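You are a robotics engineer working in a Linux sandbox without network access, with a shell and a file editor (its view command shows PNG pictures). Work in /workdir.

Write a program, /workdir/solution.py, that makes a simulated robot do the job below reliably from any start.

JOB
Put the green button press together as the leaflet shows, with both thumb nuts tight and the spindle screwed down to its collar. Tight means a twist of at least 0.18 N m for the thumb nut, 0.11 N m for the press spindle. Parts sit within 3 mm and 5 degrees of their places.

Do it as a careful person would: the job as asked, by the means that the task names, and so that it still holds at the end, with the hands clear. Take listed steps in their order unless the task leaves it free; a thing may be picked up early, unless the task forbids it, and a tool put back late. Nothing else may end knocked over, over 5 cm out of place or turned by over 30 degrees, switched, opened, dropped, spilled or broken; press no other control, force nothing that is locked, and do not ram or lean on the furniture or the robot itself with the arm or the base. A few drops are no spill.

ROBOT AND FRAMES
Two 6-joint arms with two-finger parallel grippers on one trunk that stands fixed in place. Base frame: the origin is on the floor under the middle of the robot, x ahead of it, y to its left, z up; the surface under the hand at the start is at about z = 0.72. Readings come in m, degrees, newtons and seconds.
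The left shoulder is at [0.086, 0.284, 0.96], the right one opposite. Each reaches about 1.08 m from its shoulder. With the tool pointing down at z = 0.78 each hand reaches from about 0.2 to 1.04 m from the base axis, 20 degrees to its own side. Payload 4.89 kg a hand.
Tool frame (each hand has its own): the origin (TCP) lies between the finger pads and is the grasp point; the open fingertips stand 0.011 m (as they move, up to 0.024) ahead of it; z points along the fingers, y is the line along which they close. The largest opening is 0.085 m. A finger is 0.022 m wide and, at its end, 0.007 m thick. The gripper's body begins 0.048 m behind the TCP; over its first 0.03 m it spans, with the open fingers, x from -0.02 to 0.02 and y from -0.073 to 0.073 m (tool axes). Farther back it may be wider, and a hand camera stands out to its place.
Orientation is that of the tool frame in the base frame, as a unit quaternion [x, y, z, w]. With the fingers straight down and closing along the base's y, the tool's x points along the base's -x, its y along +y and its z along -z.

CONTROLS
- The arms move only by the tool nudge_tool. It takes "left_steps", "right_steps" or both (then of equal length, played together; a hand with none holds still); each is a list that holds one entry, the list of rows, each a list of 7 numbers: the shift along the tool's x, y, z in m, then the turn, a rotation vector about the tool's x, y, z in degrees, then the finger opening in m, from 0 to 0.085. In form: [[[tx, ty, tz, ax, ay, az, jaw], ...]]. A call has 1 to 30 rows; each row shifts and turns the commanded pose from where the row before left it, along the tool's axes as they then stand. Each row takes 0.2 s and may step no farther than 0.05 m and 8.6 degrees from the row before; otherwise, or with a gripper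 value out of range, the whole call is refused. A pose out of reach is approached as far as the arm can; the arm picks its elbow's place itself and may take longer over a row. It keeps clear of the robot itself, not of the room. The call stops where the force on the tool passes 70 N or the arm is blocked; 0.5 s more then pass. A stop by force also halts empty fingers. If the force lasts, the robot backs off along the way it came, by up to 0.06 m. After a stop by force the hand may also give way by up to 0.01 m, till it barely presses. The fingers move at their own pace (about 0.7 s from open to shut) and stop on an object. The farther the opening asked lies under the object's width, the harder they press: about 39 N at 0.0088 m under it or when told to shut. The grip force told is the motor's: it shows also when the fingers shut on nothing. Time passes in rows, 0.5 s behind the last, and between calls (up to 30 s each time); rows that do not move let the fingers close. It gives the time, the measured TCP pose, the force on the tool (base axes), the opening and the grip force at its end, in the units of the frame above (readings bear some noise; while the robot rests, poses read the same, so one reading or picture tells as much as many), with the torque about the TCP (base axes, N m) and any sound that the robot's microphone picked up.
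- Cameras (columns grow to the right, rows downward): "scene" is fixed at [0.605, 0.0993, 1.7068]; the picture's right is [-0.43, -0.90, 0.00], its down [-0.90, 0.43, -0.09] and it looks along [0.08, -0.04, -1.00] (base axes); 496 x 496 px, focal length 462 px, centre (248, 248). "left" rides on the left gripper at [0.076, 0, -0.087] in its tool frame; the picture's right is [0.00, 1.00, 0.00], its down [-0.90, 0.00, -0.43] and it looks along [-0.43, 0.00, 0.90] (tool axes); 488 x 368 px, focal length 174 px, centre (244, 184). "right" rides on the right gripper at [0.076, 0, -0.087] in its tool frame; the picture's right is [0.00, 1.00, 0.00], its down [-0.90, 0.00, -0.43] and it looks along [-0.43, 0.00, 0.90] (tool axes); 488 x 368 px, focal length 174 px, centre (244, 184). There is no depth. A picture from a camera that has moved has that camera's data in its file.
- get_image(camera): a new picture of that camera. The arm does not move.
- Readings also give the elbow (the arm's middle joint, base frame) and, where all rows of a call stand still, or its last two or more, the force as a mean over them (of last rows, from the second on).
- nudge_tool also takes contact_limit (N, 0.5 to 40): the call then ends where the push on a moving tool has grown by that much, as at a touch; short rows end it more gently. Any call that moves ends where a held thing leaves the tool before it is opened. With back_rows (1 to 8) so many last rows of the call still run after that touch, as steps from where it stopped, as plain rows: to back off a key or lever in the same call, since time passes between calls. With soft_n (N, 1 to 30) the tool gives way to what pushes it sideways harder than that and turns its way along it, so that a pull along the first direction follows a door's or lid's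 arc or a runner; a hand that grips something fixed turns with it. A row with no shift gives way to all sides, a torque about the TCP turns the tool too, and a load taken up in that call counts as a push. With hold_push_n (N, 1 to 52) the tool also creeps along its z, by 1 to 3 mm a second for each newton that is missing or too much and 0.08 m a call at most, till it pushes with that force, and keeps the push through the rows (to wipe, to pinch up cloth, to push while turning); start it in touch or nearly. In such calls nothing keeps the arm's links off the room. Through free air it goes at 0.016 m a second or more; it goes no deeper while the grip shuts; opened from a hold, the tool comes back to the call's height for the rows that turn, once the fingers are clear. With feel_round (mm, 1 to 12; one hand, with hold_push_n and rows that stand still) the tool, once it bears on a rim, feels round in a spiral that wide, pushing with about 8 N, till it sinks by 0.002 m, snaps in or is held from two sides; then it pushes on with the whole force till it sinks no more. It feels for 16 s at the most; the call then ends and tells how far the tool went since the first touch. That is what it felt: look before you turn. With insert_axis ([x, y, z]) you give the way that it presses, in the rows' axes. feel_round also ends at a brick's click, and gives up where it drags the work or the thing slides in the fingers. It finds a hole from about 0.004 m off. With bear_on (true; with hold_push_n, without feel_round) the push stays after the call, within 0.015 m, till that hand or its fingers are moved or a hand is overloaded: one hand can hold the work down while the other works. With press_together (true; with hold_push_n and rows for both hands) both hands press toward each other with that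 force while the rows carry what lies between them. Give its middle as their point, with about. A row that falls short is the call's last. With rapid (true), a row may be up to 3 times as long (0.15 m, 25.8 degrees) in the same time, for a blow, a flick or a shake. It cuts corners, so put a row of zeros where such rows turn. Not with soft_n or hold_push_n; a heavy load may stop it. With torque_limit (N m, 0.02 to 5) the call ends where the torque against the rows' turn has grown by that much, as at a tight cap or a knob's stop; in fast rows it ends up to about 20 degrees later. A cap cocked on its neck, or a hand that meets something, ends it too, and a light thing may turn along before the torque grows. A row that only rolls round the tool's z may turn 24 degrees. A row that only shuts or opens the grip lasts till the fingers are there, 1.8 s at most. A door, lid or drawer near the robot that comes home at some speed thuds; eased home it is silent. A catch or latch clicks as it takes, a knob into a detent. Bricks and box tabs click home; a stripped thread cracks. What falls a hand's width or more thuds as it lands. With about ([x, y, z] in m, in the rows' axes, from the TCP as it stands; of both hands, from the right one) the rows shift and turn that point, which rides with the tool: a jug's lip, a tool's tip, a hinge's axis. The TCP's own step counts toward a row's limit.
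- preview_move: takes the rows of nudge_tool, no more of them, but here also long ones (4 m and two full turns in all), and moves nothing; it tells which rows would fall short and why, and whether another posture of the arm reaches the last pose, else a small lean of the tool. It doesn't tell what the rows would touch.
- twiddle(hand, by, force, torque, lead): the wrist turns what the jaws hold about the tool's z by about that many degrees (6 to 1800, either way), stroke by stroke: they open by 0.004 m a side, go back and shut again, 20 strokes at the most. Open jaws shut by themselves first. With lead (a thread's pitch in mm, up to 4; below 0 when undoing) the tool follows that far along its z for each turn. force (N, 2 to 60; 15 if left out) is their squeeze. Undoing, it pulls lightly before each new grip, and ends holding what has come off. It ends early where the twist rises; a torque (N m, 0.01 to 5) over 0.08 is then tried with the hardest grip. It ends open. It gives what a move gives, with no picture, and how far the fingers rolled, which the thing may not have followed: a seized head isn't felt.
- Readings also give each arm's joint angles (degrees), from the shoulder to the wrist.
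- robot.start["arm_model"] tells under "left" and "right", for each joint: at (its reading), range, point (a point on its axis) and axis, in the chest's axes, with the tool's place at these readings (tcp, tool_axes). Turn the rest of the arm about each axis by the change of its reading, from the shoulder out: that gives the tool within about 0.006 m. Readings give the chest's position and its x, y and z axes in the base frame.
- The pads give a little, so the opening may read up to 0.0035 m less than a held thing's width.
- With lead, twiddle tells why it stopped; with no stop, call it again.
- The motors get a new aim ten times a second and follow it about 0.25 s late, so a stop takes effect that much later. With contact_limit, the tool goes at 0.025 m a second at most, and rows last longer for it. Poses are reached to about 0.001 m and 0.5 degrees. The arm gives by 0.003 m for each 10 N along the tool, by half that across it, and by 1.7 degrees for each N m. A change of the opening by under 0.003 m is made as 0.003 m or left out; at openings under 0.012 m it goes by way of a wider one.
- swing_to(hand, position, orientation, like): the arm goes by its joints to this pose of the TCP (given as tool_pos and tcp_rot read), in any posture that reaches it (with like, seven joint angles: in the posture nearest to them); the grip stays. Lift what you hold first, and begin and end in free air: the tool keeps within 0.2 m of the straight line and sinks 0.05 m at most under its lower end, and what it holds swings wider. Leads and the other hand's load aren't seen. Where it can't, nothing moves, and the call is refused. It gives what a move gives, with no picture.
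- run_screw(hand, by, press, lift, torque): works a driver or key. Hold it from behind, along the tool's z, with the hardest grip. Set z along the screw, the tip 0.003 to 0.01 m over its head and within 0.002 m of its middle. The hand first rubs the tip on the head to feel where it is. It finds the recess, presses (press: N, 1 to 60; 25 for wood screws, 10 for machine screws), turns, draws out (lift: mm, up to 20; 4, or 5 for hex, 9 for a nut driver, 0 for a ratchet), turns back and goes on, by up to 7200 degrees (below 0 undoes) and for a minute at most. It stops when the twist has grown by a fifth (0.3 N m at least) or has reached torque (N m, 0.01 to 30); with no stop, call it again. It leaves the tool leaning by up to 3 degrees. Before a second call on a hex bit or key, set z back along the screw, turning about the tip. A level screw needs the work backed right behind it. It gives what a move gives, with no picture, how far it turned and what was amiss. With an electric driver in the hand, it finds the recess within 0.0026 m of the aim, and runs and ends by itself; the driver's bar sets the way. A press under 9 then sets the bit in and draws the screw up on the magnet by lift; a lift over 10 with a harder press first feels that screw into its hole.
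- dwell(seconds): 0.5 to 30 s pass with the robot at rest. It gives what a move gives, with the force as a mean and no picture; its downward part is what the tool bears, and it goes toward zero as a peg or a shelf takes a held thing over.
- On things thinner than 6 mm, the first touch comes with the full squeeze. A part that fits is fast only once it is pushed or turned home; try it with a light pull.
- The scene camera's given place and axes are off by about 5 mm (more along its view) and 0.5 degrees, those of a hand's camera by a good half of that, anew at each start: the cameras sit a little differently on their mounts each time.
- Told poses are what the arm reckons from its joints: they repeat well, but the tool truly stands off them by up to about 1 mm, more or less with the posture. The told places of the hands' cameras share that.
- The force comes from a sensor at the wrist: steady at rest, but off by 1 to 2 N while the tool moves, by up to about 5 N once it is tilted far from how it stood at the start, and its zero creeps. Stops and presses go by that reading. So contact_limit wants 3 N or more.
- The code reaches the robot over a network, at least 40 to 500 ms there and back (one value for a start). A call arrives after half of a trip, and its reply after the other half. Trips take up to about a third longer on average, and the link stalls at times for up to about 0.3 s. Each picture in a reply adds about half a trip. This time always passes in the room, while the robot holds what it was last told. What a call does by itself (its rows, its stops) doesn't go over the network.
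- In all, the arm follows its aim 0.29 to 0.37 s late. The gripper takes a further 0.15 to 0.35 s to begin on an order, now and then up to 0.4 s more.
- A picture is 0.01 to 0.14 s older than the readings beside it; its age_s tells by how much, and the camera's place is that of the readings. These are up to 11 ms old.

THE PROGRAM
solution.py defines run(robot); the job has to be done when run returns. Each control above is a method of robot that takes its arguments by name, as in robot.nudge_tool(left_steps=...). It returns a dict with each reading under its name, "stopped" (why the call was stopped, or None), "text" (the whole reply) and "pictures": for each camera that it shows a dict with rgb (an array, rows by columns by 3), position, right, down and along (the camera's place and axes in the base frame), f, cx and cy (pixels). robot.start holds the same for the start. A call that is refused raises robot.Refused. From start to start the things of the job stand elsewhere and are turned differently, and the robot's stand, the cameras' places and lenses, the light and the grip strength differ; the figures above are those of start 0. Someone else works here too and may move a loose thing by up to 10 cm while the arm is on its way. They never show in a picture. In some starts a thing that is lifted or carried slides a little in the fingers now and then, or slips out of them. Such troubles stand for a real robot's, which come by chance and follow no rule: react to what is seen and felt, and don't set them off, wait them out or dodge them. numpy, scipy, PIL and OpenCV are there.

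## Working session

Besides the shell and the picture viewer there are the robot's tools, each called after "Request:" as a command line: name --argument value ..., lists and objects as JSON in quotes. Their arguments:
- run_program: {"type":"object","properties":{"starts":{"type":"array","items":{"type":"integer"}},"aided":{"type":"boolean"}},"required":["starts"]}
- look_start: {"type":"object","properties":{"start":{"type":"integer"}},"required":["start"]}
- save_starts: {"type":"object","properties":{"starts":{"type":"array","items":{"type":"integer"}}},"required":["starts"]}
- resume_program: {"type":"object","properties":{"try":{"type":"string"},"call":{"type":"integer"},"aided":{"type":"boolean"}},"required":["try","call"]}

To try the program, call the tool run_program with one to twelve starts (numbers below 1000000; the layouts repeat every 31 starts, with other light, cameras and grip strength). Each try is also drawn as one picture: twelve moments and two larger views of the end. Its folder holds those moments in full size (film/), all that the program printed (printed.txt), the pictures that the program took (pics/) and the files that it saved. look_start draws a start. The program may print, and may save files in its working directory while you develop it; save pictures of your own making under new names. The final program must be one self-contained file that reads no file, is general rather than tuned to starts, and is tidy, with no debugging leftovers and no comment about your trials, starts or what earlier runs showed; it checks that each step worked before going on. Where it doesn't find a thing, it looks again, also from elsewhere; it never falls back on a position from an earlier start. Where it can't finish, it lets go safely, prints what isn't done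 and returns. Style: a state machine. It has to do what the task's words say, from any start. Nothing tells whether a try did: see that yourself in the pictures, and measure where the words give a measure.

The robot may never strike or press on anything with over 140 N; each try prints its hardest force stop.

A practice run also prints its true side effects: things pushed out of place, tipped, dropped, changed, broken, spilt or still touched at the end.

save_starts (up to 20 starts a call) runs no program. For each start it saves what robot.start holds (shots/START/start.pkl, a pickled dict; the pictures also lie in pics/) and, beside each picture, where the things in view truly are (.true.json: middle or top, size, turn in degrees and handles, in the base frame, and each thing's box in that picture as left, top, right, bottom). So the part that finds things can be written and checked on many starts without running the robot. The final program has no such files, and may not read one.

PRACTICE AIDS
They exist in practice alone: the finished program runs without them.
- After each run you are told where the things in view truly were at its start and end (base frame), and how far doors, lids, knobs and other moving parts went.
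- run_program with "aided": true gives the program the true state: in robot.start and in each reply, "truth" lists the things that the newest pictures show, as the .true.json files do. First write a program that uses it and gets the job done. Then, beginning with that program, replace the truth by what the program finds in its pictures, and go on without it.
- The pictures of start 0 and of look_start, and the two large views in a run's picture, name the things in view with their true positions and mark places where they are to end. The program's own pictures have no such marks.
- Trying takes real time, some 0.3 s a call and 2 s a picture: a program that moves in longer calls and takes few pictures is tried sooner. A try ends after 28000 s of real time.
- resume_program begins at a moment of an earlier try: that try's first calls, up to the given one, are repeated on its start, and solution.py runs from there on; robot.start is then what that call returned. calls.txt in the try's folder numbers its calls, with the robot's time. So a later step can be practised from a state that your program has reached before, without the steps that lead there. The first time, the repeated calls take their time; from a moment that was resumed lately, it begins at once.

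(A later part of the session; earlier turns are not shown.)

View /workdir/tmp/m.png

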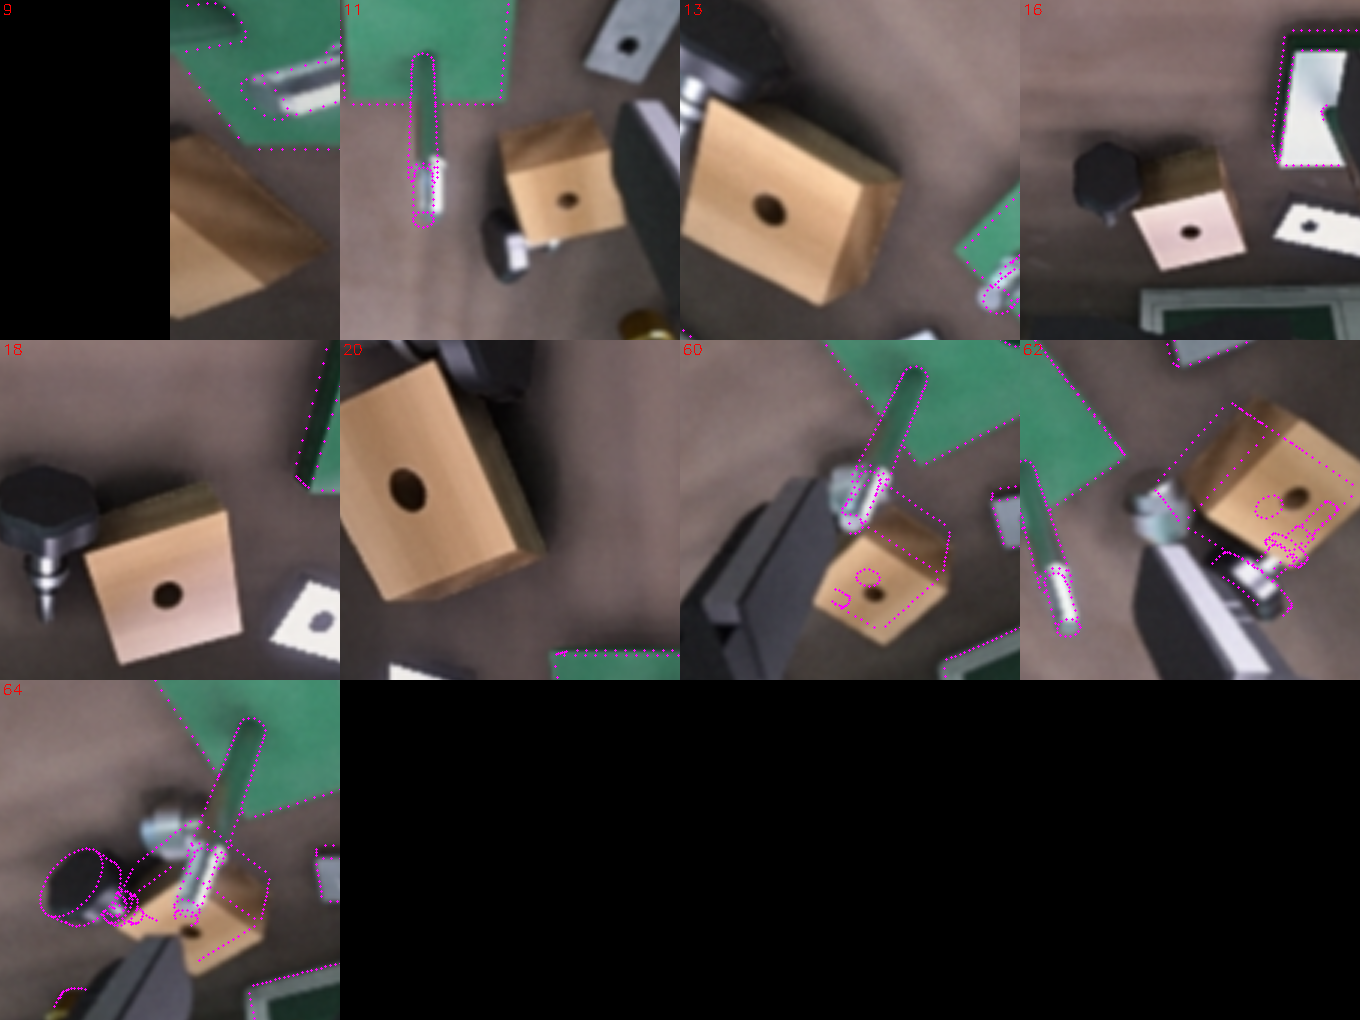

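```bash
cd /workdir; ls; ls dev; wc -l dev/p*.py; cat dev/build.sh; cat dev/p0_head.py dev/p1_shapes.py
```

```text
__pycache__
dev
pics
runs
shots
solution.py
start0
tmp
brief.sh
build.sh
e1.py
e10.py
e2.py
e3.py
e4.py
e5.py
e6.py
e7.py
e8.py
e9.py
lib.py
motion.py
p0_head.py
p1_shapes.py
p2_vision.py
p3_motion.py
p4_plan.py
p5_job.py
show.sh
spy.py
   77 dev/p0_head.py
  257 dev/p1_shapes.py
  357 dev/p2_vision.py
  134 dev/p3_motion.py
  155 dev/p4_plan.py
  461 dev/p5_job.py
 1441 total
#!/bin/sh
cd /workdir/dev; cat p[0-9]_*.py > /workdir/tmp/clean.py; python3 -m pyflakes /workdir/tmp/clean.py 2>/dev/null
if [ "$1" = final ]; then cp /workdir/tmp/clean.py ../solution.py; else cat /workdir/tmp/clean.py spy.py $1 > ../solution.py; fi
python3 -m py_compile ../solution.py; wc -l /workdir/tmp/clean.py
"""Puts the button press together: a state machine over two arms and their hand cameras."""
import copy
import functools
import itertools
import math
from collections import namedtuple

import cv2
import numpy as np
from scipy.spatial import cKDTree
from scipy.spatial.transform import Rotation

TABLE = 0.72
OPEN = 0.085
X, Y, Z = np.eye(3)


# ---------------------------------------------------------------- poses

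def turn(axis, degrees):
    return cv2.Rodrigues(math.radians(degrees) * np.asarray(axis, float))[0]


def heading(vector):
    return math.degrees(math.atan2(vector[1], vector[0]))


def wrap(degrees, period=360.0):
    return (degrees + period / 2) % period - period / 2


def gap(a, b):
    """Distance between two points as seen from above."""
    return math.hypot(a[0] - b[0], a[1] - b[1])


class Pose:
    def __init__(self, p=(0, 0, 0), R=None):
        self.p = np.array(p, float)
        self.R = np.eye(3) if R is None else np.array(R, float)

    def __matmul__(self, other):
        return Pose(self.p + self.R @ other.p, self.R @ other.R)

    def __call__(self, points):
        return np.asarray(points, float) @ self.R.T + self.p

    def inverse(self):
        return Pose(-self.p @ self.R, self.R.T)

    def shifted(self, by):
        return Pose(self.p + by, self.R)

    def at_height(self, z):
        return Pose((self.p[0], self.p[1], z), self.R)

    def turned(self, R, about):
        return Pose(about + R @ (self.p - about), R @ self.R)

    def tilt(self, axis=Z):
        """The angle between its z and the axis."""
        return math.degrees(math.acos(max(-1.0, min(1.0, self.R[:, 2] @ axis))))

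    def angle_to(self, other):
        return math.degrees(Rotation.from_matrix(self.R.T @ other.R).magnitude())


def tool_axes(yaw, lean=0.0):
    """Fingers down. At yaw 0 the camera is on the robot's side, and a lean points the fingers ahead."""
    return turn(Z, yaw) @ turn(Y, -lean) @ np.diag([-1.0, 1.0, -1.0])


def upright(tool, most):
    """The tool's pose, righted till it leans by no more than most."""
    back = Rotation.align_vectors([-Z], [tool.R[:, 2]])[0].as_rotvec()
    return Pose(tool.p, Rotation.from_rotvec(back * (1 - most / max(most, tool.tilt(-Z)))).as_matrix() @ tool.R)


# ---------------------------------------------------------------- shapes (mm, z up from the underside)

class Prism:
    """A convex outline (counterclockwise) drawn up from z0 to z1; a cylinder if it has a radius."""

    def __init__(self, outline, z0, z1, trust=1.0, radius=None):
        self.outline = np.array(outline, float) / 1000
        self.z0, self.z1, self.trust = z0 / 1000, z1 / 1000, trust
        self.radius = radius and radius / 1000
        self.middle = self.outline.mean(0)
        sides = np.roll(self.outline, -1, 0) - self.outline
        out = np.c_[sides[:, 1], -sides[:, 0], np.zeros(len(sides))]
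        out /= np.linalg.norm(out, axis=1, keepdims=True)
        self.normals = np.vstack([out, Z, -Z])
        self.offsets = np.r_[(out[:, :2] * self.outline).sum(1), self.z1, -self.z0]
        self.corners = np.vstack([np.c_[self.outline, np.full(len(sides), z)] for z in (self.z0, self.z1)])

    def depth_outside(self, points):
        return (points @ self.normals.T - self.offsets).max(-1)

    def hides(self, points, eye, grown):
        start = points @ self.normals.T - self.offsets - grown
        rate = (eye - points) @ self.normals.T
        cross = -start / np.where(np.abs(rate) < 1e-9, 1e-9, rate)
        enter = np.where(rate < 0, cross, 0).max(1)
        leave = np.where(rate >= 0, cross, 1).min(1)
        return enter < leave

    def rim(self, z):
        """Points along the outline at a height, with their tangents."""
        if self.radius:
            count = int(np.clip(self.radius * 2400, 14, 44))
            a = np.arange(count) * 2 * np.pi / count
            flat = self.middle + self.radius * np.c_[np.cos(a), np.sin(a)]
            along = np.c_[-np.sin(a), np.cos(a)]
        else:
            flat, along = [], []
            for a, b in zip(self.outline, np.roll(self.outline, -1, 0)):
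                length = np.linalg.norm(b - a)
                count = max(1, round(length / 0.005))
                flat += [a + (b - a) * (k + 1) / (count + 1) for k in range(count)]
                along += [(b - a) / length] * count
        return np.c_[flat, np.full(len(flat), z)], np.c_[along, np.zeros(len(flat))]

    def skin(self):
        """Points all over the surface."""
        heights = np.linspace(self.z0, self.z1, min(25, 2 + int((self.z1 - self.z0) / 0.008)))
        low, high = self.outline.min(0), self.outline.max(0)
        xs, ys = (np.linspace(a, b, min(25, 2 + int((b - a) / 0.007))) for a, b in zip(low, high))
        ends = np.array(list(itertools.product(xs, ys, (self.z0, self.z1))))
        return np.vstack([self.rim(z)[0] for z in heights] + [ends[self.depth_outside(ends) < 1e-6]])

    def flanks(self, eye):
        """Points along the two sides that stand out as seen from the eye."""
        to_eye = eye[:2] - self.middle
        far = np.linalg.norm(to_eye)
        if self.radius and far > 1.3 * self.radius:
            a = math.atan2(to_eye[1], to_eye[0]) + np.array([1, -1]) * math.acos(self.radius / far)
            flat = self.middle + self.radius * np.c_[np.cos(a), np.sin(a)]
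        elif self.radius:
            flat = np.zeros((0, 2))
        else:
            facing = self.normals[:-2] @ eye > self.offsets[:-2]
            flat = self.outline[facing != np.roll(facing, 1)]
        heights = np.linspace(self.z0, self.z1, max(1, round((self.z1 - self.z0) / 0.004)) + 2)[1:-1]
        return np.array([(*f, z) for f in flat for z in heights]).reshape(-1, 3)


def polygon(radius, sides, x=0.0):
    a = np.arange(sides) * 2 * np.pi / sides
    return np.c_[x + radius * np.cos(a), radius * np.sin(a)]


def rod(diameter, z0, z1, x=0.0, trust=1.0):
    return Prism(polygon(diameter / 2, 16, x), z0, z1, trust, diameter / 2)


def box(x0, x1, y0, y1, z0, z1):
    return Prism([(x0, y0), (x1, y0), (x1, y1), (x0, y1)], z0, z1)


def slab(length, width, z1):
    return box(-length / 2, length / 2, -width / 2, width / 2, 0, z1)


class Shape:
    """Solid prisms, and bores whose rims show as further edges.

    sure is the share of its edges that pictures must bear out, inner the trust in edges inside its outline,
    and rests are the ways it can lie on the table, the usual one first.
    """

    def __init__(self, name, solids, bores=(), sure=0.45, inner=1.0, rests=(Pose(),)):
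        self.name, self.solids, self.sure, self.inner, self.rests = name, solids, sure, inner, list(rests)
        self.height = max(s.z1 for s in solids)
        self.round = all(s.radius for s in solids)
        self.skin = np.vstack([s.skin() for s in solids])
        rims = [(*s.rim(z), share * s.trust, 0)
                for s in solids for z, share in ((s.z1, 1.0), (s.z0, 0.4))]
        rims += [(*b.rim(z), b.trust, facing) for b in bores for z, facing in ((b.z1, 1), (b.z0, -1))]
        self.points = np.vstack([r[0] for r in rims])
        self.tangents = np.vstack([r[1] for r in rims])
        self.trust = np.concatenate([np.full(len(r[0]), r[2]) for r in rims])
        self.facing = np.concatenate([np.full(len(r[0]), r[3]) for r in rims])

    def hides(self, points, eye, grown=-0.0003):
        return np.any([s.hides(points, eye, grown) for s in self.solids], axis=0)

    def resting(self, tilt):
        """The pose in which it lies on the table over the origin, with its axis tilted."""
        R = turn(Y, -tilt)
        return Pose((-R[0, 2] * self.height / 2, 0, -(self.skin @ R[2]).min()), R)

    def yaws(self, rest):
        """The turns about the vertical that make it look different."""
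        upright = abs(rest.R[2, 2]) > 0.99
        if self.round:
            return [0] if upright else range(0, 360, 10)
        return range(0, 180, 3) if upright else range(-60, 61, 3)

    def edges(self, eye):
        """The edges that show from the eye (own frame): points, tangents and how far to trust them."""
        flanks = [(s.flanks(eye), 0.6 * s.trust) for s in self.solids]
        front = self.facing * (eye[2] - self.points[:, 2]) >= 0
        points = np.vstack([self.points[front]] + [f for f, _ in flanks])
        tangents = np.vstack([self.tangents[front]] + [np.tile(Z, (len(f), 1)) for f, _ in flanks])
        trust = np.concatenate([self.trust[front]] + [np.full(len(f), t) for f, t in flanks])
        if self.inner < 1:
            trust = trust * np.where(self.hides(points, 2 * points - eye), self.inner, 1)
        shown = ~self.hides(points, eye)
        return points[shown], tangents[shown], trust[shown]


Grip = namedtuple("Grip", "cost pose width")


class Part(Shape):
    """A shape that is handled. A hold is a width and two heights between which the jaws may take it there.

    The first hold is the usual one, the others are for a part that is hard to get at.
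    """

    def __init__(self, name, solids, bores, holds, tilts=(0,), reversible=False, **looks):
        super().__init__(name, solids, bores, **looks)
        self.holds, self.reversible = np.array(holds) / 1000, reversible
        self.width = self.holds[0, 0]
        self.rests = [self.resting(tilt) for tilt in tilts]
        self.flip = Pose(self.height * Z, turn(Y, 180))

    @functools.lru_cache(maxsize=None)
    def spins(self, fine):
        """The turns that leave it as it is."""
        spins = [Pose(R=turn(Z, a)) for a in range(0, 360, 180 if not self.round else 5 if fine else 15)]
        return spins + [self.flip @ spin for spin in spins if self.reversible]

    @staticmethod
    def grip(width, low, lean, along=0.0):
        """The tool's pose in the part's frame, with the pads' lowest corner at the height low."""
        side, R = math.copysign(1, lean), tool_axes(0, lean)
        ahead = 0.019 * abs(lean) / 90 - PAD
        if abs(lean) > 40:
            ahead = min(ahead, width / 2 - 0.003 + 2 * PAD * R[0, 0])
        return Pose((along + side * ahead, 0, low) - R @ (side * PAD, 0, fingertip(width)), R)

    @functools.lru_cache(maxsize=None)
    def grips(self, fine):
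        """The ways to hold it: from the top, from the bottom, or end to end."""
        leans = range(-88, 89, 4) if fine else [0] + [s * a for a in LEANS for s in (1, -1)]
        grips = []
        for (rank, (width, low, high)), lean in itertools.product(enumerate(self.holds[:None if fine else 1]), leans):
            if not self.round:
                grips += [Grip(abs(lean) / 40 + 40 * abs(along), self.grip(width, low, lean, along), width)
                          for along in (0, 0.02, -0.02, 0.045, -0.045) if abs(lean) <= 40]
                continue
            grips.append(Grip(rank + abs(lean) / 200, self.grip(width, low, lean), width))
            if not self.reversible:
                pose = self.flip @ self.grip(width, self.height - high + 0.002, lean)
                grips.append(Grip(rank + 1 + abs(lean) / 200, pose, width))
        if self.round and self.height < 0.06:
            tool = (0.006 - fingertip(self.height)) * X + self.height / 2 * Z
            grips += [Grip(1, Pose(tool, np.c_[side * Y, side * Z, X]), self.height) for side in (1, -1)]
        return [g for g in grips if gripper(round(g.width, 3) + 0.004).distance(g.pose, self.skin) > 0]


LEANS = (8, 16, 24, 32, 40, 45, 50, 60, 72, 84)
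POSTS, PAD = (-60, 60), 0.011
BASE = Shape("press base",
             [slab(176, 90, 22)] + [rod(12, 22, 112, x, 0.5) for x in POSTS]
             + [rod(7.5, 112, 135.5, x, 0.5) for x in POSTS], [rod(26, 10, 22)])
BLOCK = Shape("spindle block", [slab(60, 60, 40)], [rod(13, 0, 40)])
LEAFLET = Shape("leaflet", [Prism([(0, 0), (193, 0), (193, 265)], 0, 420)], sure=0.35,
                rests=[Pose((0, 0.21, 0), turn(X, 90))])
LOWER_DIE = Part("lower die", [rod(24, 0, 10, trust=0.3), rod(34, 10, 24, trust=0.7), rod(24.5, 24, 33.5)], [],
                 [(34, 12, 24), (24.5, 25, 33.5)], (0, 90, 180), sure=0.38)
RING = Part("die ring", [rod(38, 0, 21.5)], [rod(25, 0, 21.5)], [(38, 4, 21), (38, 11, 21)], (0, 90),
            reversible=True)
SPRING = Part("die spring", [rod(23.5, 0, 52)], [rod(12.5, 0, 52)], [(24, 35, 52), (24, 15, 52)], (0, 90),
              reversible=True, sure=0.4)
RAM = Part("ram plate", [slab(160, 36, 12)], [rod(20, 0, 12)] + [rod(12.5, 0, 12, x) for x in POSTS],
           [(36, 2.5, 12)], sure=0.55)
UPPER_DIE = Part("upper die", [rod(18, 0, 23.5), rod(29.5, 23.5, 33.5)], [], [(30, 22, 33), (18, 2, 22)],
                 (0, 76, 180), inner=0.4)
BRIDGE = Part("press bridge", [slab(160, 36, 16), rod(25.5, 16, 20)],
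              [rod(13, 0, 20)] + [rod(8.5, 0, 16, x) for x in POSTS], [(36, 3, 16)], sure=0.55)
NUT = Part("thumb nut", [rod(16, 0, 5.5), rod(29.5, 5.5, 15)], [rod(7, 0, 15)], [(30, 4, 15)], (0, 90, 180))
SPINDLE = Part("press spindle", [rod(7.5, 0, 22), rod(10, 22, 34), rod(21.5, 34, 39), rod(13, 39, 61),
                                 rod(43, 61, 75.5)], [], [(47, 58, 75), (21.5, 26, 50)], (72, 180),
               sure=0.3, inner=0.1)
SPINDLE.rests[0] = SPINDLE.rests[0].shifted(0.0005 * Z)


def fingertip(opening):
    """How far the fingertips stand ahead of the TCP: they swing on links as they close."""
    return math.sqrt(0.0572 ** 2 - (opening / 2 - 0.005) ** 2) - 0.0322


class Gripper:
    """The hand's body at an opening, in the tool frame; its prisms are drawn along the tool's x."""

    def __init__(self, opening):
        half, tip = opening * 500, fingertip(opening) * 1000
        knuckle = 56 + 0.4 * half
        self.in_view = [box(-36, 36, -90, -48, -20, 20)]
        for side in (1, -1):
            for outline, depth in (
                    ([(half, tip), (half + 7.5, tip), (half + 8, tip - 38), (half, tip - 38)], 11),
                    ([(half + 7, tip - 12), (half + 28, tip - 41), (half + 7, tip - 50)], 8),
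                    ([(half + 1, tip - 39), (half + 30, tip - 41), (knuckle, -70), (knuckle, -92), (10, -92)], 20)):
                self.in_view.append(Prism([(side * y, z) for y, z in outline][::-side], -depth, depth))
        solids = [(s, self.to_tool) for s in self.in_view + [box(-22, 22, -128, -90, -56, -38),
                                                             box(-16, 16, -130, -80, 38, 98)]]
        solids.append((Prism(polygon(42, 12), -300, -80), np.asarray))
        self.normals = np.vstack([framed(s.normals) for s, framed in solids])
        self.corners = np.vstack([framed(s.corners) for s, framed in solids])
        self.offsets = np.concatenate([s.offsets for s, _ in solids])
        self.firsts = np.cumsum([0] + [len(s.offsets) for s, _ in solids[:-1]])

    @staticmethod
    def to_tool(points):
        return points[:, [2, 0, 1]]

    def distance(self, tool, points):
        """The least distance to the points, 0.03 at most."""
        local = tool.inverse()(points)
        local = local[(np.abs(local[:, :2]) < 0.13).all(1) & (local[:, 2] < 0.055)]
        return np.maximum.reduceat(local @ self.normals.T - self.offsets, self.firsts, axis=1).min(initial=0.03)

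    def room(self, tool, points):
        """The least distance to the table and the points."""
        over_table = tool(self.corners)[:, 2].min() - TABLE
        return min(over_table, self.distance(tool, points)) if over_table > 0 else over_table


@functools.lru_cache(maxsize=None)
def gripper(opening):
    return Gripper(opening)
```

```bash
cd /workdir; cat dev/p2_vision.py
```

```text
# ---------------------------------------------------------------- seeing

class Thing:
    """A shape at a pose, with the share of its edges that the pictures bore out."""

    def __init__(self, shape, pose, match=0.0):
        self.shape, self.pose, self.match = shape, pose, match

    @property
    def middle(self):
        return self.pose(self.shape.height / 2 * Z)

    @property
    def skin(self):
        return self.pose(self.shape.skin)

    def rests_as_usual(self):
        tilt = min(self.pose.tilt(), 180 - self.pose.tilt()) if self.shape.reversible else self.pose.tilt()
        return abs(tilt - self.shape.rests[0].tilt()) < 25

    def nudge(self, step):
        self.pose = self.pose.turned(Rotation.from_rotvec(step[3:]).as_matrix(), self.middle).shifted(step[:3])

    def overlaps(self, other, by=0.002):
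        for a, b in ((self, other), (other, self)):
            local = a.pose.inverse()(b.skin)
            if any(s.depth_outside(local).min() < -by for s in a.shape.solids):
                return True
        return False

    def clear_of(self, others):
        near = [t for t in others if t.shape is LEAFLET or gap(t.middle, self.middle) < 0.2]
        return not any(np.linalg.norm(t.middle - self.middle) < 0.012 or self.overlaps(t, 0.003) for t in near)


class Mount:
    """How a hand's camera truly sits, against the place that is told for it."""

    def __init__(self):
        self.error = np.zeros(6)
        self.pose = Pose()

    def correct(self, step):
        self.error = self.error + step
        self.pose = Pose(self.error[:3], Rotation.from_rotvec(self.error[3:]).as_matrix())


class View:
    """One picture from a hand's camera."""

    def __init__(self, picture, mount, tool, opening):
        self.told = Pose(picture["position"], np.c_[picture["right"], picture["down"], picture["along"]])
        self.mount, self.tool = mount, tool
        self.f = picture["f"]
        self.centre = np.array([picture["cx"], picture["cy"]]) - 0.5
        self.rgb = cv2.GaussianBlur(np.asarray(picture["rgb"], np.float32), (0, 0), 0.6)
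        self.open = np.zeros(self.rgb.shape[:2], np.uint8)
        self.open[1:-1, 1:-1] = 1
        self.open = self.blanked([tool(Gripper.to_tool(s.corners)) for s in Gripper(opening).in_view])

    def blanked(self, solids):
        """The mask of open pixels, less the outlines of these sets of corners."""
        mask = self.open.copy()
        for corners in solids:
            pixels, depth = self.project(corners)
            if depth.min() > 0.01:
                cv2.fillConvexPoly(mask, cv2.convexHull(np.int32(np.round(pixels))), 0)
        return cv2.erode(mask, np.ones((5, 5), np.uint8))

    def without(self, things):
        view = copy.copy(self)
        view.open = self.blanked([t.pose(s.corners) for t in things for s in t.shape.solids])
        return view

    def from_tool(self):
        """The same picture, with the tool's frame for the world."""
        view = copy.copy(self)
        view.told, view.tool = self.tool.inverse() @ self.told, Pose()
        return view

    @property
    def camera(self):
        return self.told @ self.mount.pose

    def project(self, points):
        local = self.camera.inverse()(points)
        depth = np.maximum(local[:, 2], 0.01)
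        return local[:, :2] * (self.f / depth[:, None]) + self.centre, depth

    def shows(self, pixels):
        column, row = np.round(pixels).astype(int).T
        rows, columns = self.open.shape
        return self.open[np.clip(row, 0, rows - 1), np.clip(column, 0, columns - 1)] > 0

    def sample(self, pixels):
        pixels = np.float32(pixels)
        return cv2.remap(self.rgb, pixels[..., 0], pixels[..., 1], cv2.INTER_CUBIC, borderMode=cv2.BORDER_REPLICATE)

    def unhidden(self, points, others):
        shown = self.shows(self.project(points)[0])
        for other in others:
            own = other.pose.inverse()
            shown &= ~other.shape.hides(own(points), own(self.camera.p), 0.001)
        return shown

    def find_edges(self, shape, pose, reach, others=()):
        """Looks across each edge of the shape, up to reach pixels away, for a step in colour."""
        camera = self.camera
        points, tangents, trust = shape.edges(pose.inverse()(camera.p))
        points, tangents = pose(points), tangents @ pose.R.T
        pixels, depth = self.project(points)
        along = self.project(points + 0.001 * tangents)[0] - pixels
        stretch = np.linalg.norm(along, axis=1)
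        keep = self.unhidden(points, others) & (stretch > 0.00025 * self.f / depth)
        if keep.sum() < 6:
            return None
        points, pixels, depth, trust = points[keep], pixels[keep], depth[keep], trust[keep]
        along = along[keep] / stretch[keep, None]
        across = np.c_[along[:, 1], -along[:, 0]]
        steps = np.arange(-reach - 1, reach + 1.01, 0.5)
        lines = pixels[:, None] + steps[:, None] * across[:, None]
        left, middle, right = (self.sample(lines + k * along[:, None]) for k in (-1, 0, 1))
        colour = (left + middle + right) / 3
        slope = np.linalg.norm(colour[:, 2:] - colour[:, :-2], axis=2)
        before, at, after = slope[:, :-2], slope[:, 1:-1], slope[:, 2:]
        sideways = np.linalg.norm(right - left, axis=2)[:, 2:-2] / 2
        contrast = (at - 1.5 * sideways) / (colour[:, 2:-2].mean(2) + 30)
        strength = np.where((at >= before) & (at > after), np.clip(contrast, 0, None), 0)
        strength = strength ** 2 / (strength ** 2 + 0.07 ** 2)
        best = (strength * np.exp(-0.5 * (steps[2:-2] / reach) ** 2)).argmax(1)
        pick = np.arange(len(best)), best
        bend = np.minimum(before[pick] - 2 * at[pick] + after[pick], -1e-6)
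        offset = steps[2:-2][best] + np.clip(0.25 * (before[pick] - after[pick]) / bend, -0.25, 0.25)
        outward = -((pixels - self.centre) * across).sum(1)
        rate = (np.c_[self.f * across, outward] / depth[:, None]) @ camera.R.T
        return Edges(points, rate, offset, strength[pick], trust)

    def rectified(self, z, corner, size, cell):
        """The picture laid on the level plane at z: edge directions (angle doubled) and where it has any."""
        camera = self.camera
        plane = np.c_[cell * X, cell * Y, np.r_[corner, z] - camera.p]
        lens = np.array([[self.f, 0, self.centre[0]], [0, self.f, self.centre[1]], [0, 0, 1]])
        warp = lens @ camera.R.T @ plane
        flat = np.log(cv2.warpPerspective(self.rgb, warp, size, flags=cv2.INTER_LINEAR | cv2.WARP_INVERSE_MAP) + 30)
        valid = cv2.warpPerspective(self.open, warp, size, flags=cv2.INTER_NEAREST | cv2.WARP_INVERSE_MAP)
        columns, rows = np.ogrid[:size[0], :size[1]]
        near = np.hypot(corner[0] + cell * columns - camera.p[0], corner[1] + cell * rows - camera.p[1]).T
        valid = cv2.erode(valid, np.ones((3, 3), np.uint8)) * (near < 1.6 * (camera.p[2] - z))
        gx, gy = (cv2.Sobel(flat, cv2.CV_32F, *order, scale=1 / 8) for order in ((1, 0), (0, 1)))
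        xx, yy, xy = ((a * b) @ np.ones(3, np.float32) for a, b in ((gx, gx), (gy, gy), (gx, gy)))
        weight = valid / (xx + yy + 0.08 ** 2)
        return np.stack([(xx - yy) * weight, 2 * xy * weight, valid]).astype(np.float32)


class Edges:
    """Edge points of a shape, the pixels they move per metre across the edge, and what was found there."""

    def __init__(self, points, rate, offset, strength, trust):
        self.points, self.rate, self.offset, self.strength, self.trust = points, rate, offset, strength, trust

    def rates(self, about):
        return np.c_[self.rate, np.cross(self.points - about, self.rate)]

    def borne_out(self):
        return (self.trust * self.strength * np.exp(-0.5 * (self.offset / 0.8) ** 2)).sum()


def solve(rates, offset, weight, prior, pull, spread):
    """Robust least squares; prior holds how far each unknown may stray, pull how far it has."""
    step = np.zeros(rates.shape[1])
    for width in (spread, spread / 2, spread / 3):
        w = weight / (1 + ((offset - rates @ step) / max(width, 0.4)) ** 2)
        step = np.linalg.solve(rates.T @ (rates * w[:, None]) + np.diag(prior ** -2.0),
                               rates.T @ (w * offset) - pull * prior ** -2.0)
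    return step


ON_TABLE = np.array([5e-3, 5e-3, 1e-6, 1e-6, 1e-6, 0.1])


def fit(shape, pose, views, others=(), freedom=ON_TABLE, reaches=(3, 2, 1.5, 1.5)):
    """Moves the shape, about its middle, till its edges lie on those in the pictures."""
    thing, strayed = Thing(shape, pose), np.zeros(6)
    for reach in reaches:
        found = [e for e in (v.find_edges(shape, thing.pose, reach, others) for v in views) if e]
        if not found:
            return Thing(shape, pose)
        thing.match = sum(e.borne_out() for e in found) / (sum(e.trust.sum() for e in found) + 5)
        step = solve(np.vstack([e.rates(thing.middle) for e in found]), np.concatenate([e.offset for e in found]),
                     np.concatenate([e.strength * e.trust for e in found]), freedom, strayed, reach)
        thing.nudge(step)
        strayed += step
    return thing


def calibrate(things, views, reaches=(5, 4, 3, 2, 2, 1.5, 1.5)):
    """Fits the things and the cameras' mounts together."""
    mounts = list({id(v.mount): v.mount for v in views}.values())
    prior = np.concatenate([ON_TABLE] * len(things) + [np.repeat([0.003, 0.005], 3)] * len(mounts))
    for reach in reaches:
        rates, offset, weight = [], [], []
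        for (k, thing), view in itertools.product(enumerate(things), views):
            edges = view.find_edges(thing.shape, thing.pose, reach, [t for t in things if t is not thing])
            if edges:
                camera, m = view.camera, len(things) + mounts.index(view.mount)
                row = np.zeros((len(edges.offset), len(prior)))
                row[:, 6 * k:6 * k + 6] = edges.rates(thing.middle)
                row[:, 6 * m:6 * m + 6] = -edges.rates(camera.p) @ np.kron(np.eye(2), camera.R)
                rates.append(row)
                offset.append(edges.offset)
                weight.append(edges.strength * edges.trust)
        pull = np.concatenate([np.zeros(6 * len(things))] + [m.error for m in mounts])
        steps = solve(np.vstack(rates), np.concatenate(offset), np.concatenate(weight), prior, pull, reach)
        steps = steps.reshape(-1, 6)
        for thing, step in zip(things, steps):
            thing.nudge(step)
        for mount, step in zip(mounts, steps[len(things):]):
            mount.correct(step)


class EdgeMap:
    """The edges of several views, laid together on level planes, to search a patch of the table for shapes."""
    BORDER = 52

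    def __init__(self, views, middle, radius, cell=0.002, blur=0.5):
        self.views, self.cell, self.blur, self.levels = views, cell, blur, {}
        self.cells = 2 * round(radius / cell) + 1
        self.corner = np.asarray(middle[:2]) - radius - self.BORDER * cell

    def level(self, height):
        key = round(height / self.cell)
        if key not in self.levels:
            size = (self.cells + 2 * self.BORDER,) * 2
            total = sum(v.rectified(TABLE + key * self.cell, self.corner, size, self.cell) for v in self.views)
            self.levels[key] = [cv2.GaussianBlur(t / (total[2] + 0.5), (0, 0), self.blur) for t in total[:2]]
        return self.levels[key]

    def likely(self, shape, rest, count):
        """The best few poses for a shape that rests on the table as given."""
        points, tangents, trust = shape.edges(rest.inverse()(10 * Z))
        points, tangents = rest(points), tangents @ rest.R.T
        keep = np.flatnonzero((np.abs(tangents[:, 2]) < 0.85) & (trust > 0.5) & (points[:, 2] < 0.07))
        keep = keep[::1 + len(keep) // 90]
        best = np.full((self.cells, self.cells), -np.inf, np.float32)
        best_yaw = np.zeros_like(best)
        for yaw in shape.yaws(rest):
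            R = turn(Z, yaw)
            score = np.zeros_like(best)
            for point, tangent in zip(points[keep] @ R.T, tangents[keep] @ R.T):
                i, j = np.round(point[:2] / self.cell).astype(int) + self.BORDER
                double = 2 * math.atan2(tangent[1], tangent[0])
                for field, share in zip(self.level(point[2]), (-math.cos(double), -math.sin(double))):
                    cv2.scaleAdd(field[j:j + self.cells, i:i + self.cells], share, score, score)
            best_yaw[score > best] = yaw
            best = np.maximum(best, score)
        return [Pose(self.place(j, i), turn(Z, float(best_yaw[j, i]))) @ rest for j, i in peaks(best, count, 6)]

    def place(self, row, column):
        return np.r_[self.corner + (np.array([column, row]) + self.BORDER) * self.cell, TABLE]

    def lumps(self, count):
        """Spots with edges that run all ways, as those of a small thing do."""
        size, inner = (self.cells + 2 * self.BORDER,) * 2, slice(self.BORDER, -self.BORDER)
        total, seen = 0, 0.7
        for view in self.views:
            a, b, valid = view.rectified(TABLE + 0.016, self.corner, size, self.cell)[:, inner, inner]
            a, b, strength, valid = (cv2.GaussianBlur(f, (0, 0), 0.012 / self.cell)
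                                     for f in (a, b, np.hypot(a, b), valid))
            total, seen = total + np.sqrt(np.abs(strength - np.hypot(a, b)) * valid), seen + valid
        return [self.place(j, i) for j, i in peaks(total / seen, count, 12)]


def peaks(score, count, apart):
    for _ in range(count):
        row, column = np.unravel_index(score.argmax(), score.shape)
        cv2.circle(score, (int(column), int(row)), apart, -1e9, -1)
        yield row, column


def probe(part, rest, views, spot, cell=0.002, play=8, half=24):
    """For each turn of a part that rests as given, its likeliest pose near a spot, by how each view would show it."""
    z, reach = spot[2] + rest(part.height / 2 * Z)[2], play + half
    corner, size = spot[:2] - reach * cell, (2 * reach + 1,) * 2
    flats = [(v.camera.p, cv2.GaussianBlur(np.dstack(v.rectified(z, corner, size, cell)[:2]), (0, 0), 0.6))
             for v in views]
    for yaw in part.yaws(rest)[::2]:
        pose, score = Pose(spot, turn(Z, yaw)) @ rest, 0
        for eye, flat in flats:
            points, tangents, trust = part.edges(pose.inverse()(eye))
            a, b = ((eye + (p - eye) * (z - eye[2]) / (p[:, 2:] - eye[2]) - spot) @ (1, 1j, 0) / cell
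                    for p in (pose(points), pose(points + cell * tangents)))
            across = -trust * (b - a) ** 2 / np.maximum(abs(b - a), 0.5)
            stencil = np.zeros((2 * half + 1, 2 * half + 1, 2), np.float32)
            cells = np.clip(np.round([a.imag, a.real]), -half, half).astype(int) + half
            np.add.at(stencil, tuple(cells), np.c_[across.real, across.imag])
            score = score + cv2.matchTemplate(flat, stencil, cv2.TM_CCORR)
        column, row = cv2.minMaxLoc(score)[3]
        yield pose.shifted(np.array([column - play, row - play, 0]) * cell)


def showing(views, point, others):
    """The views that show the point, the nearest first."""
    views = [v for v in views if v.unhidden(np.array([point]), others)[0]]
    return sorted(views, key=lambda v: np.linalg.norm(v.camera.p - point))


def poses_at(part, spot, views, known):
    """Fits of a part near a spot, in all the ways it can lie there."""
    views = showing(views, spot + 0.015 * Z, known)[:4]
    return [fit(part, pose, views, known) for rest in part.rests if len(views) > 1
            for pose in probe(part, rest, views, spot)]


def unevenness(thing, views):
    """How far the shading of a round part's top strays from a plain slope, in the two views with least glare."""
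    x, y = np.mgrid[-10:11, -10:11] / 1000
    inside = np.hypot(x, y) < 0.0095
    points = thing.pose(np.c_[x.ravel(), y.ravel(), np.full(x.size, thing.shape.height)])
    slope = np.c_[x[inside], y[inside], np.ones(inside.sum())]
    shades = [np.log(v.sample(v.project(points)[0].reshape(*x.shape, 2)).mean(2) + 10) for v in views]
    rests = []
    for shade in sorted(shades, key=lambda s: s[inside].mean())[:2]:
        total, weight = (cv2.GaussianBlur(f * inside, (0, 0), 1.0)[inside] for f in (shade, 1.0))
        rests.append(np.std(total / weight - slope @ np.linalg.lstsq(slope, total / weight, rcond=None)[0]))
    return np.mean(rests)


def search(shapes, views, known, middle, radius, **grid):
    """Finds as many of the shapes as it can, in their usual rest and apart from the known things."""
    found, missing = [], list(shapes)
    while missing:
        edges = EdgeMap([v.without(known + found) for v in views], middle, radius, **grid)
        rivals = [fit(shape, pose, views, known + found)
                  for shape in dict.fromkeys(missing) for pose in edges.likely(shape, shape.rests[0], 6)]
        before = len(found)
        for thing in sorted(rivals, key=lambda t: -t.match):
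            if thing.shape in missing and thing.match > thing.shape.sure and thing.clear_of(known + found):
                found.append(thing)
                missing.remove(thing.shape)
        if len(found) == before:
            break
    return found


def strays(part, views, known, middle, radius, spots):
    """Where a part may have got to, round the middle or at the spots; the likeliest first."""
    edges = EdgeMap([v.without(known) for v in views], middle, radius)
    rivals = [fit(part, pose, views, known) for rest in part.rests for pose in edges.likely(part, rest, 4)]
    if part.round:
        rivals += [t for spot in edges.lumps(round(32 * radius)) + spots for t in poses_at(part, spot, views, known)]
    leads = []
    for thing in sorted(rivals, key=lambda t: -t.match):
        if (len(leads) < 4 and thing.match > 0.6 * part.sure and thing.clear_of(known + leads)
                and len(showing(views, thing.middle, known)) > 1):
            leads.append(thing)
    return leads
```

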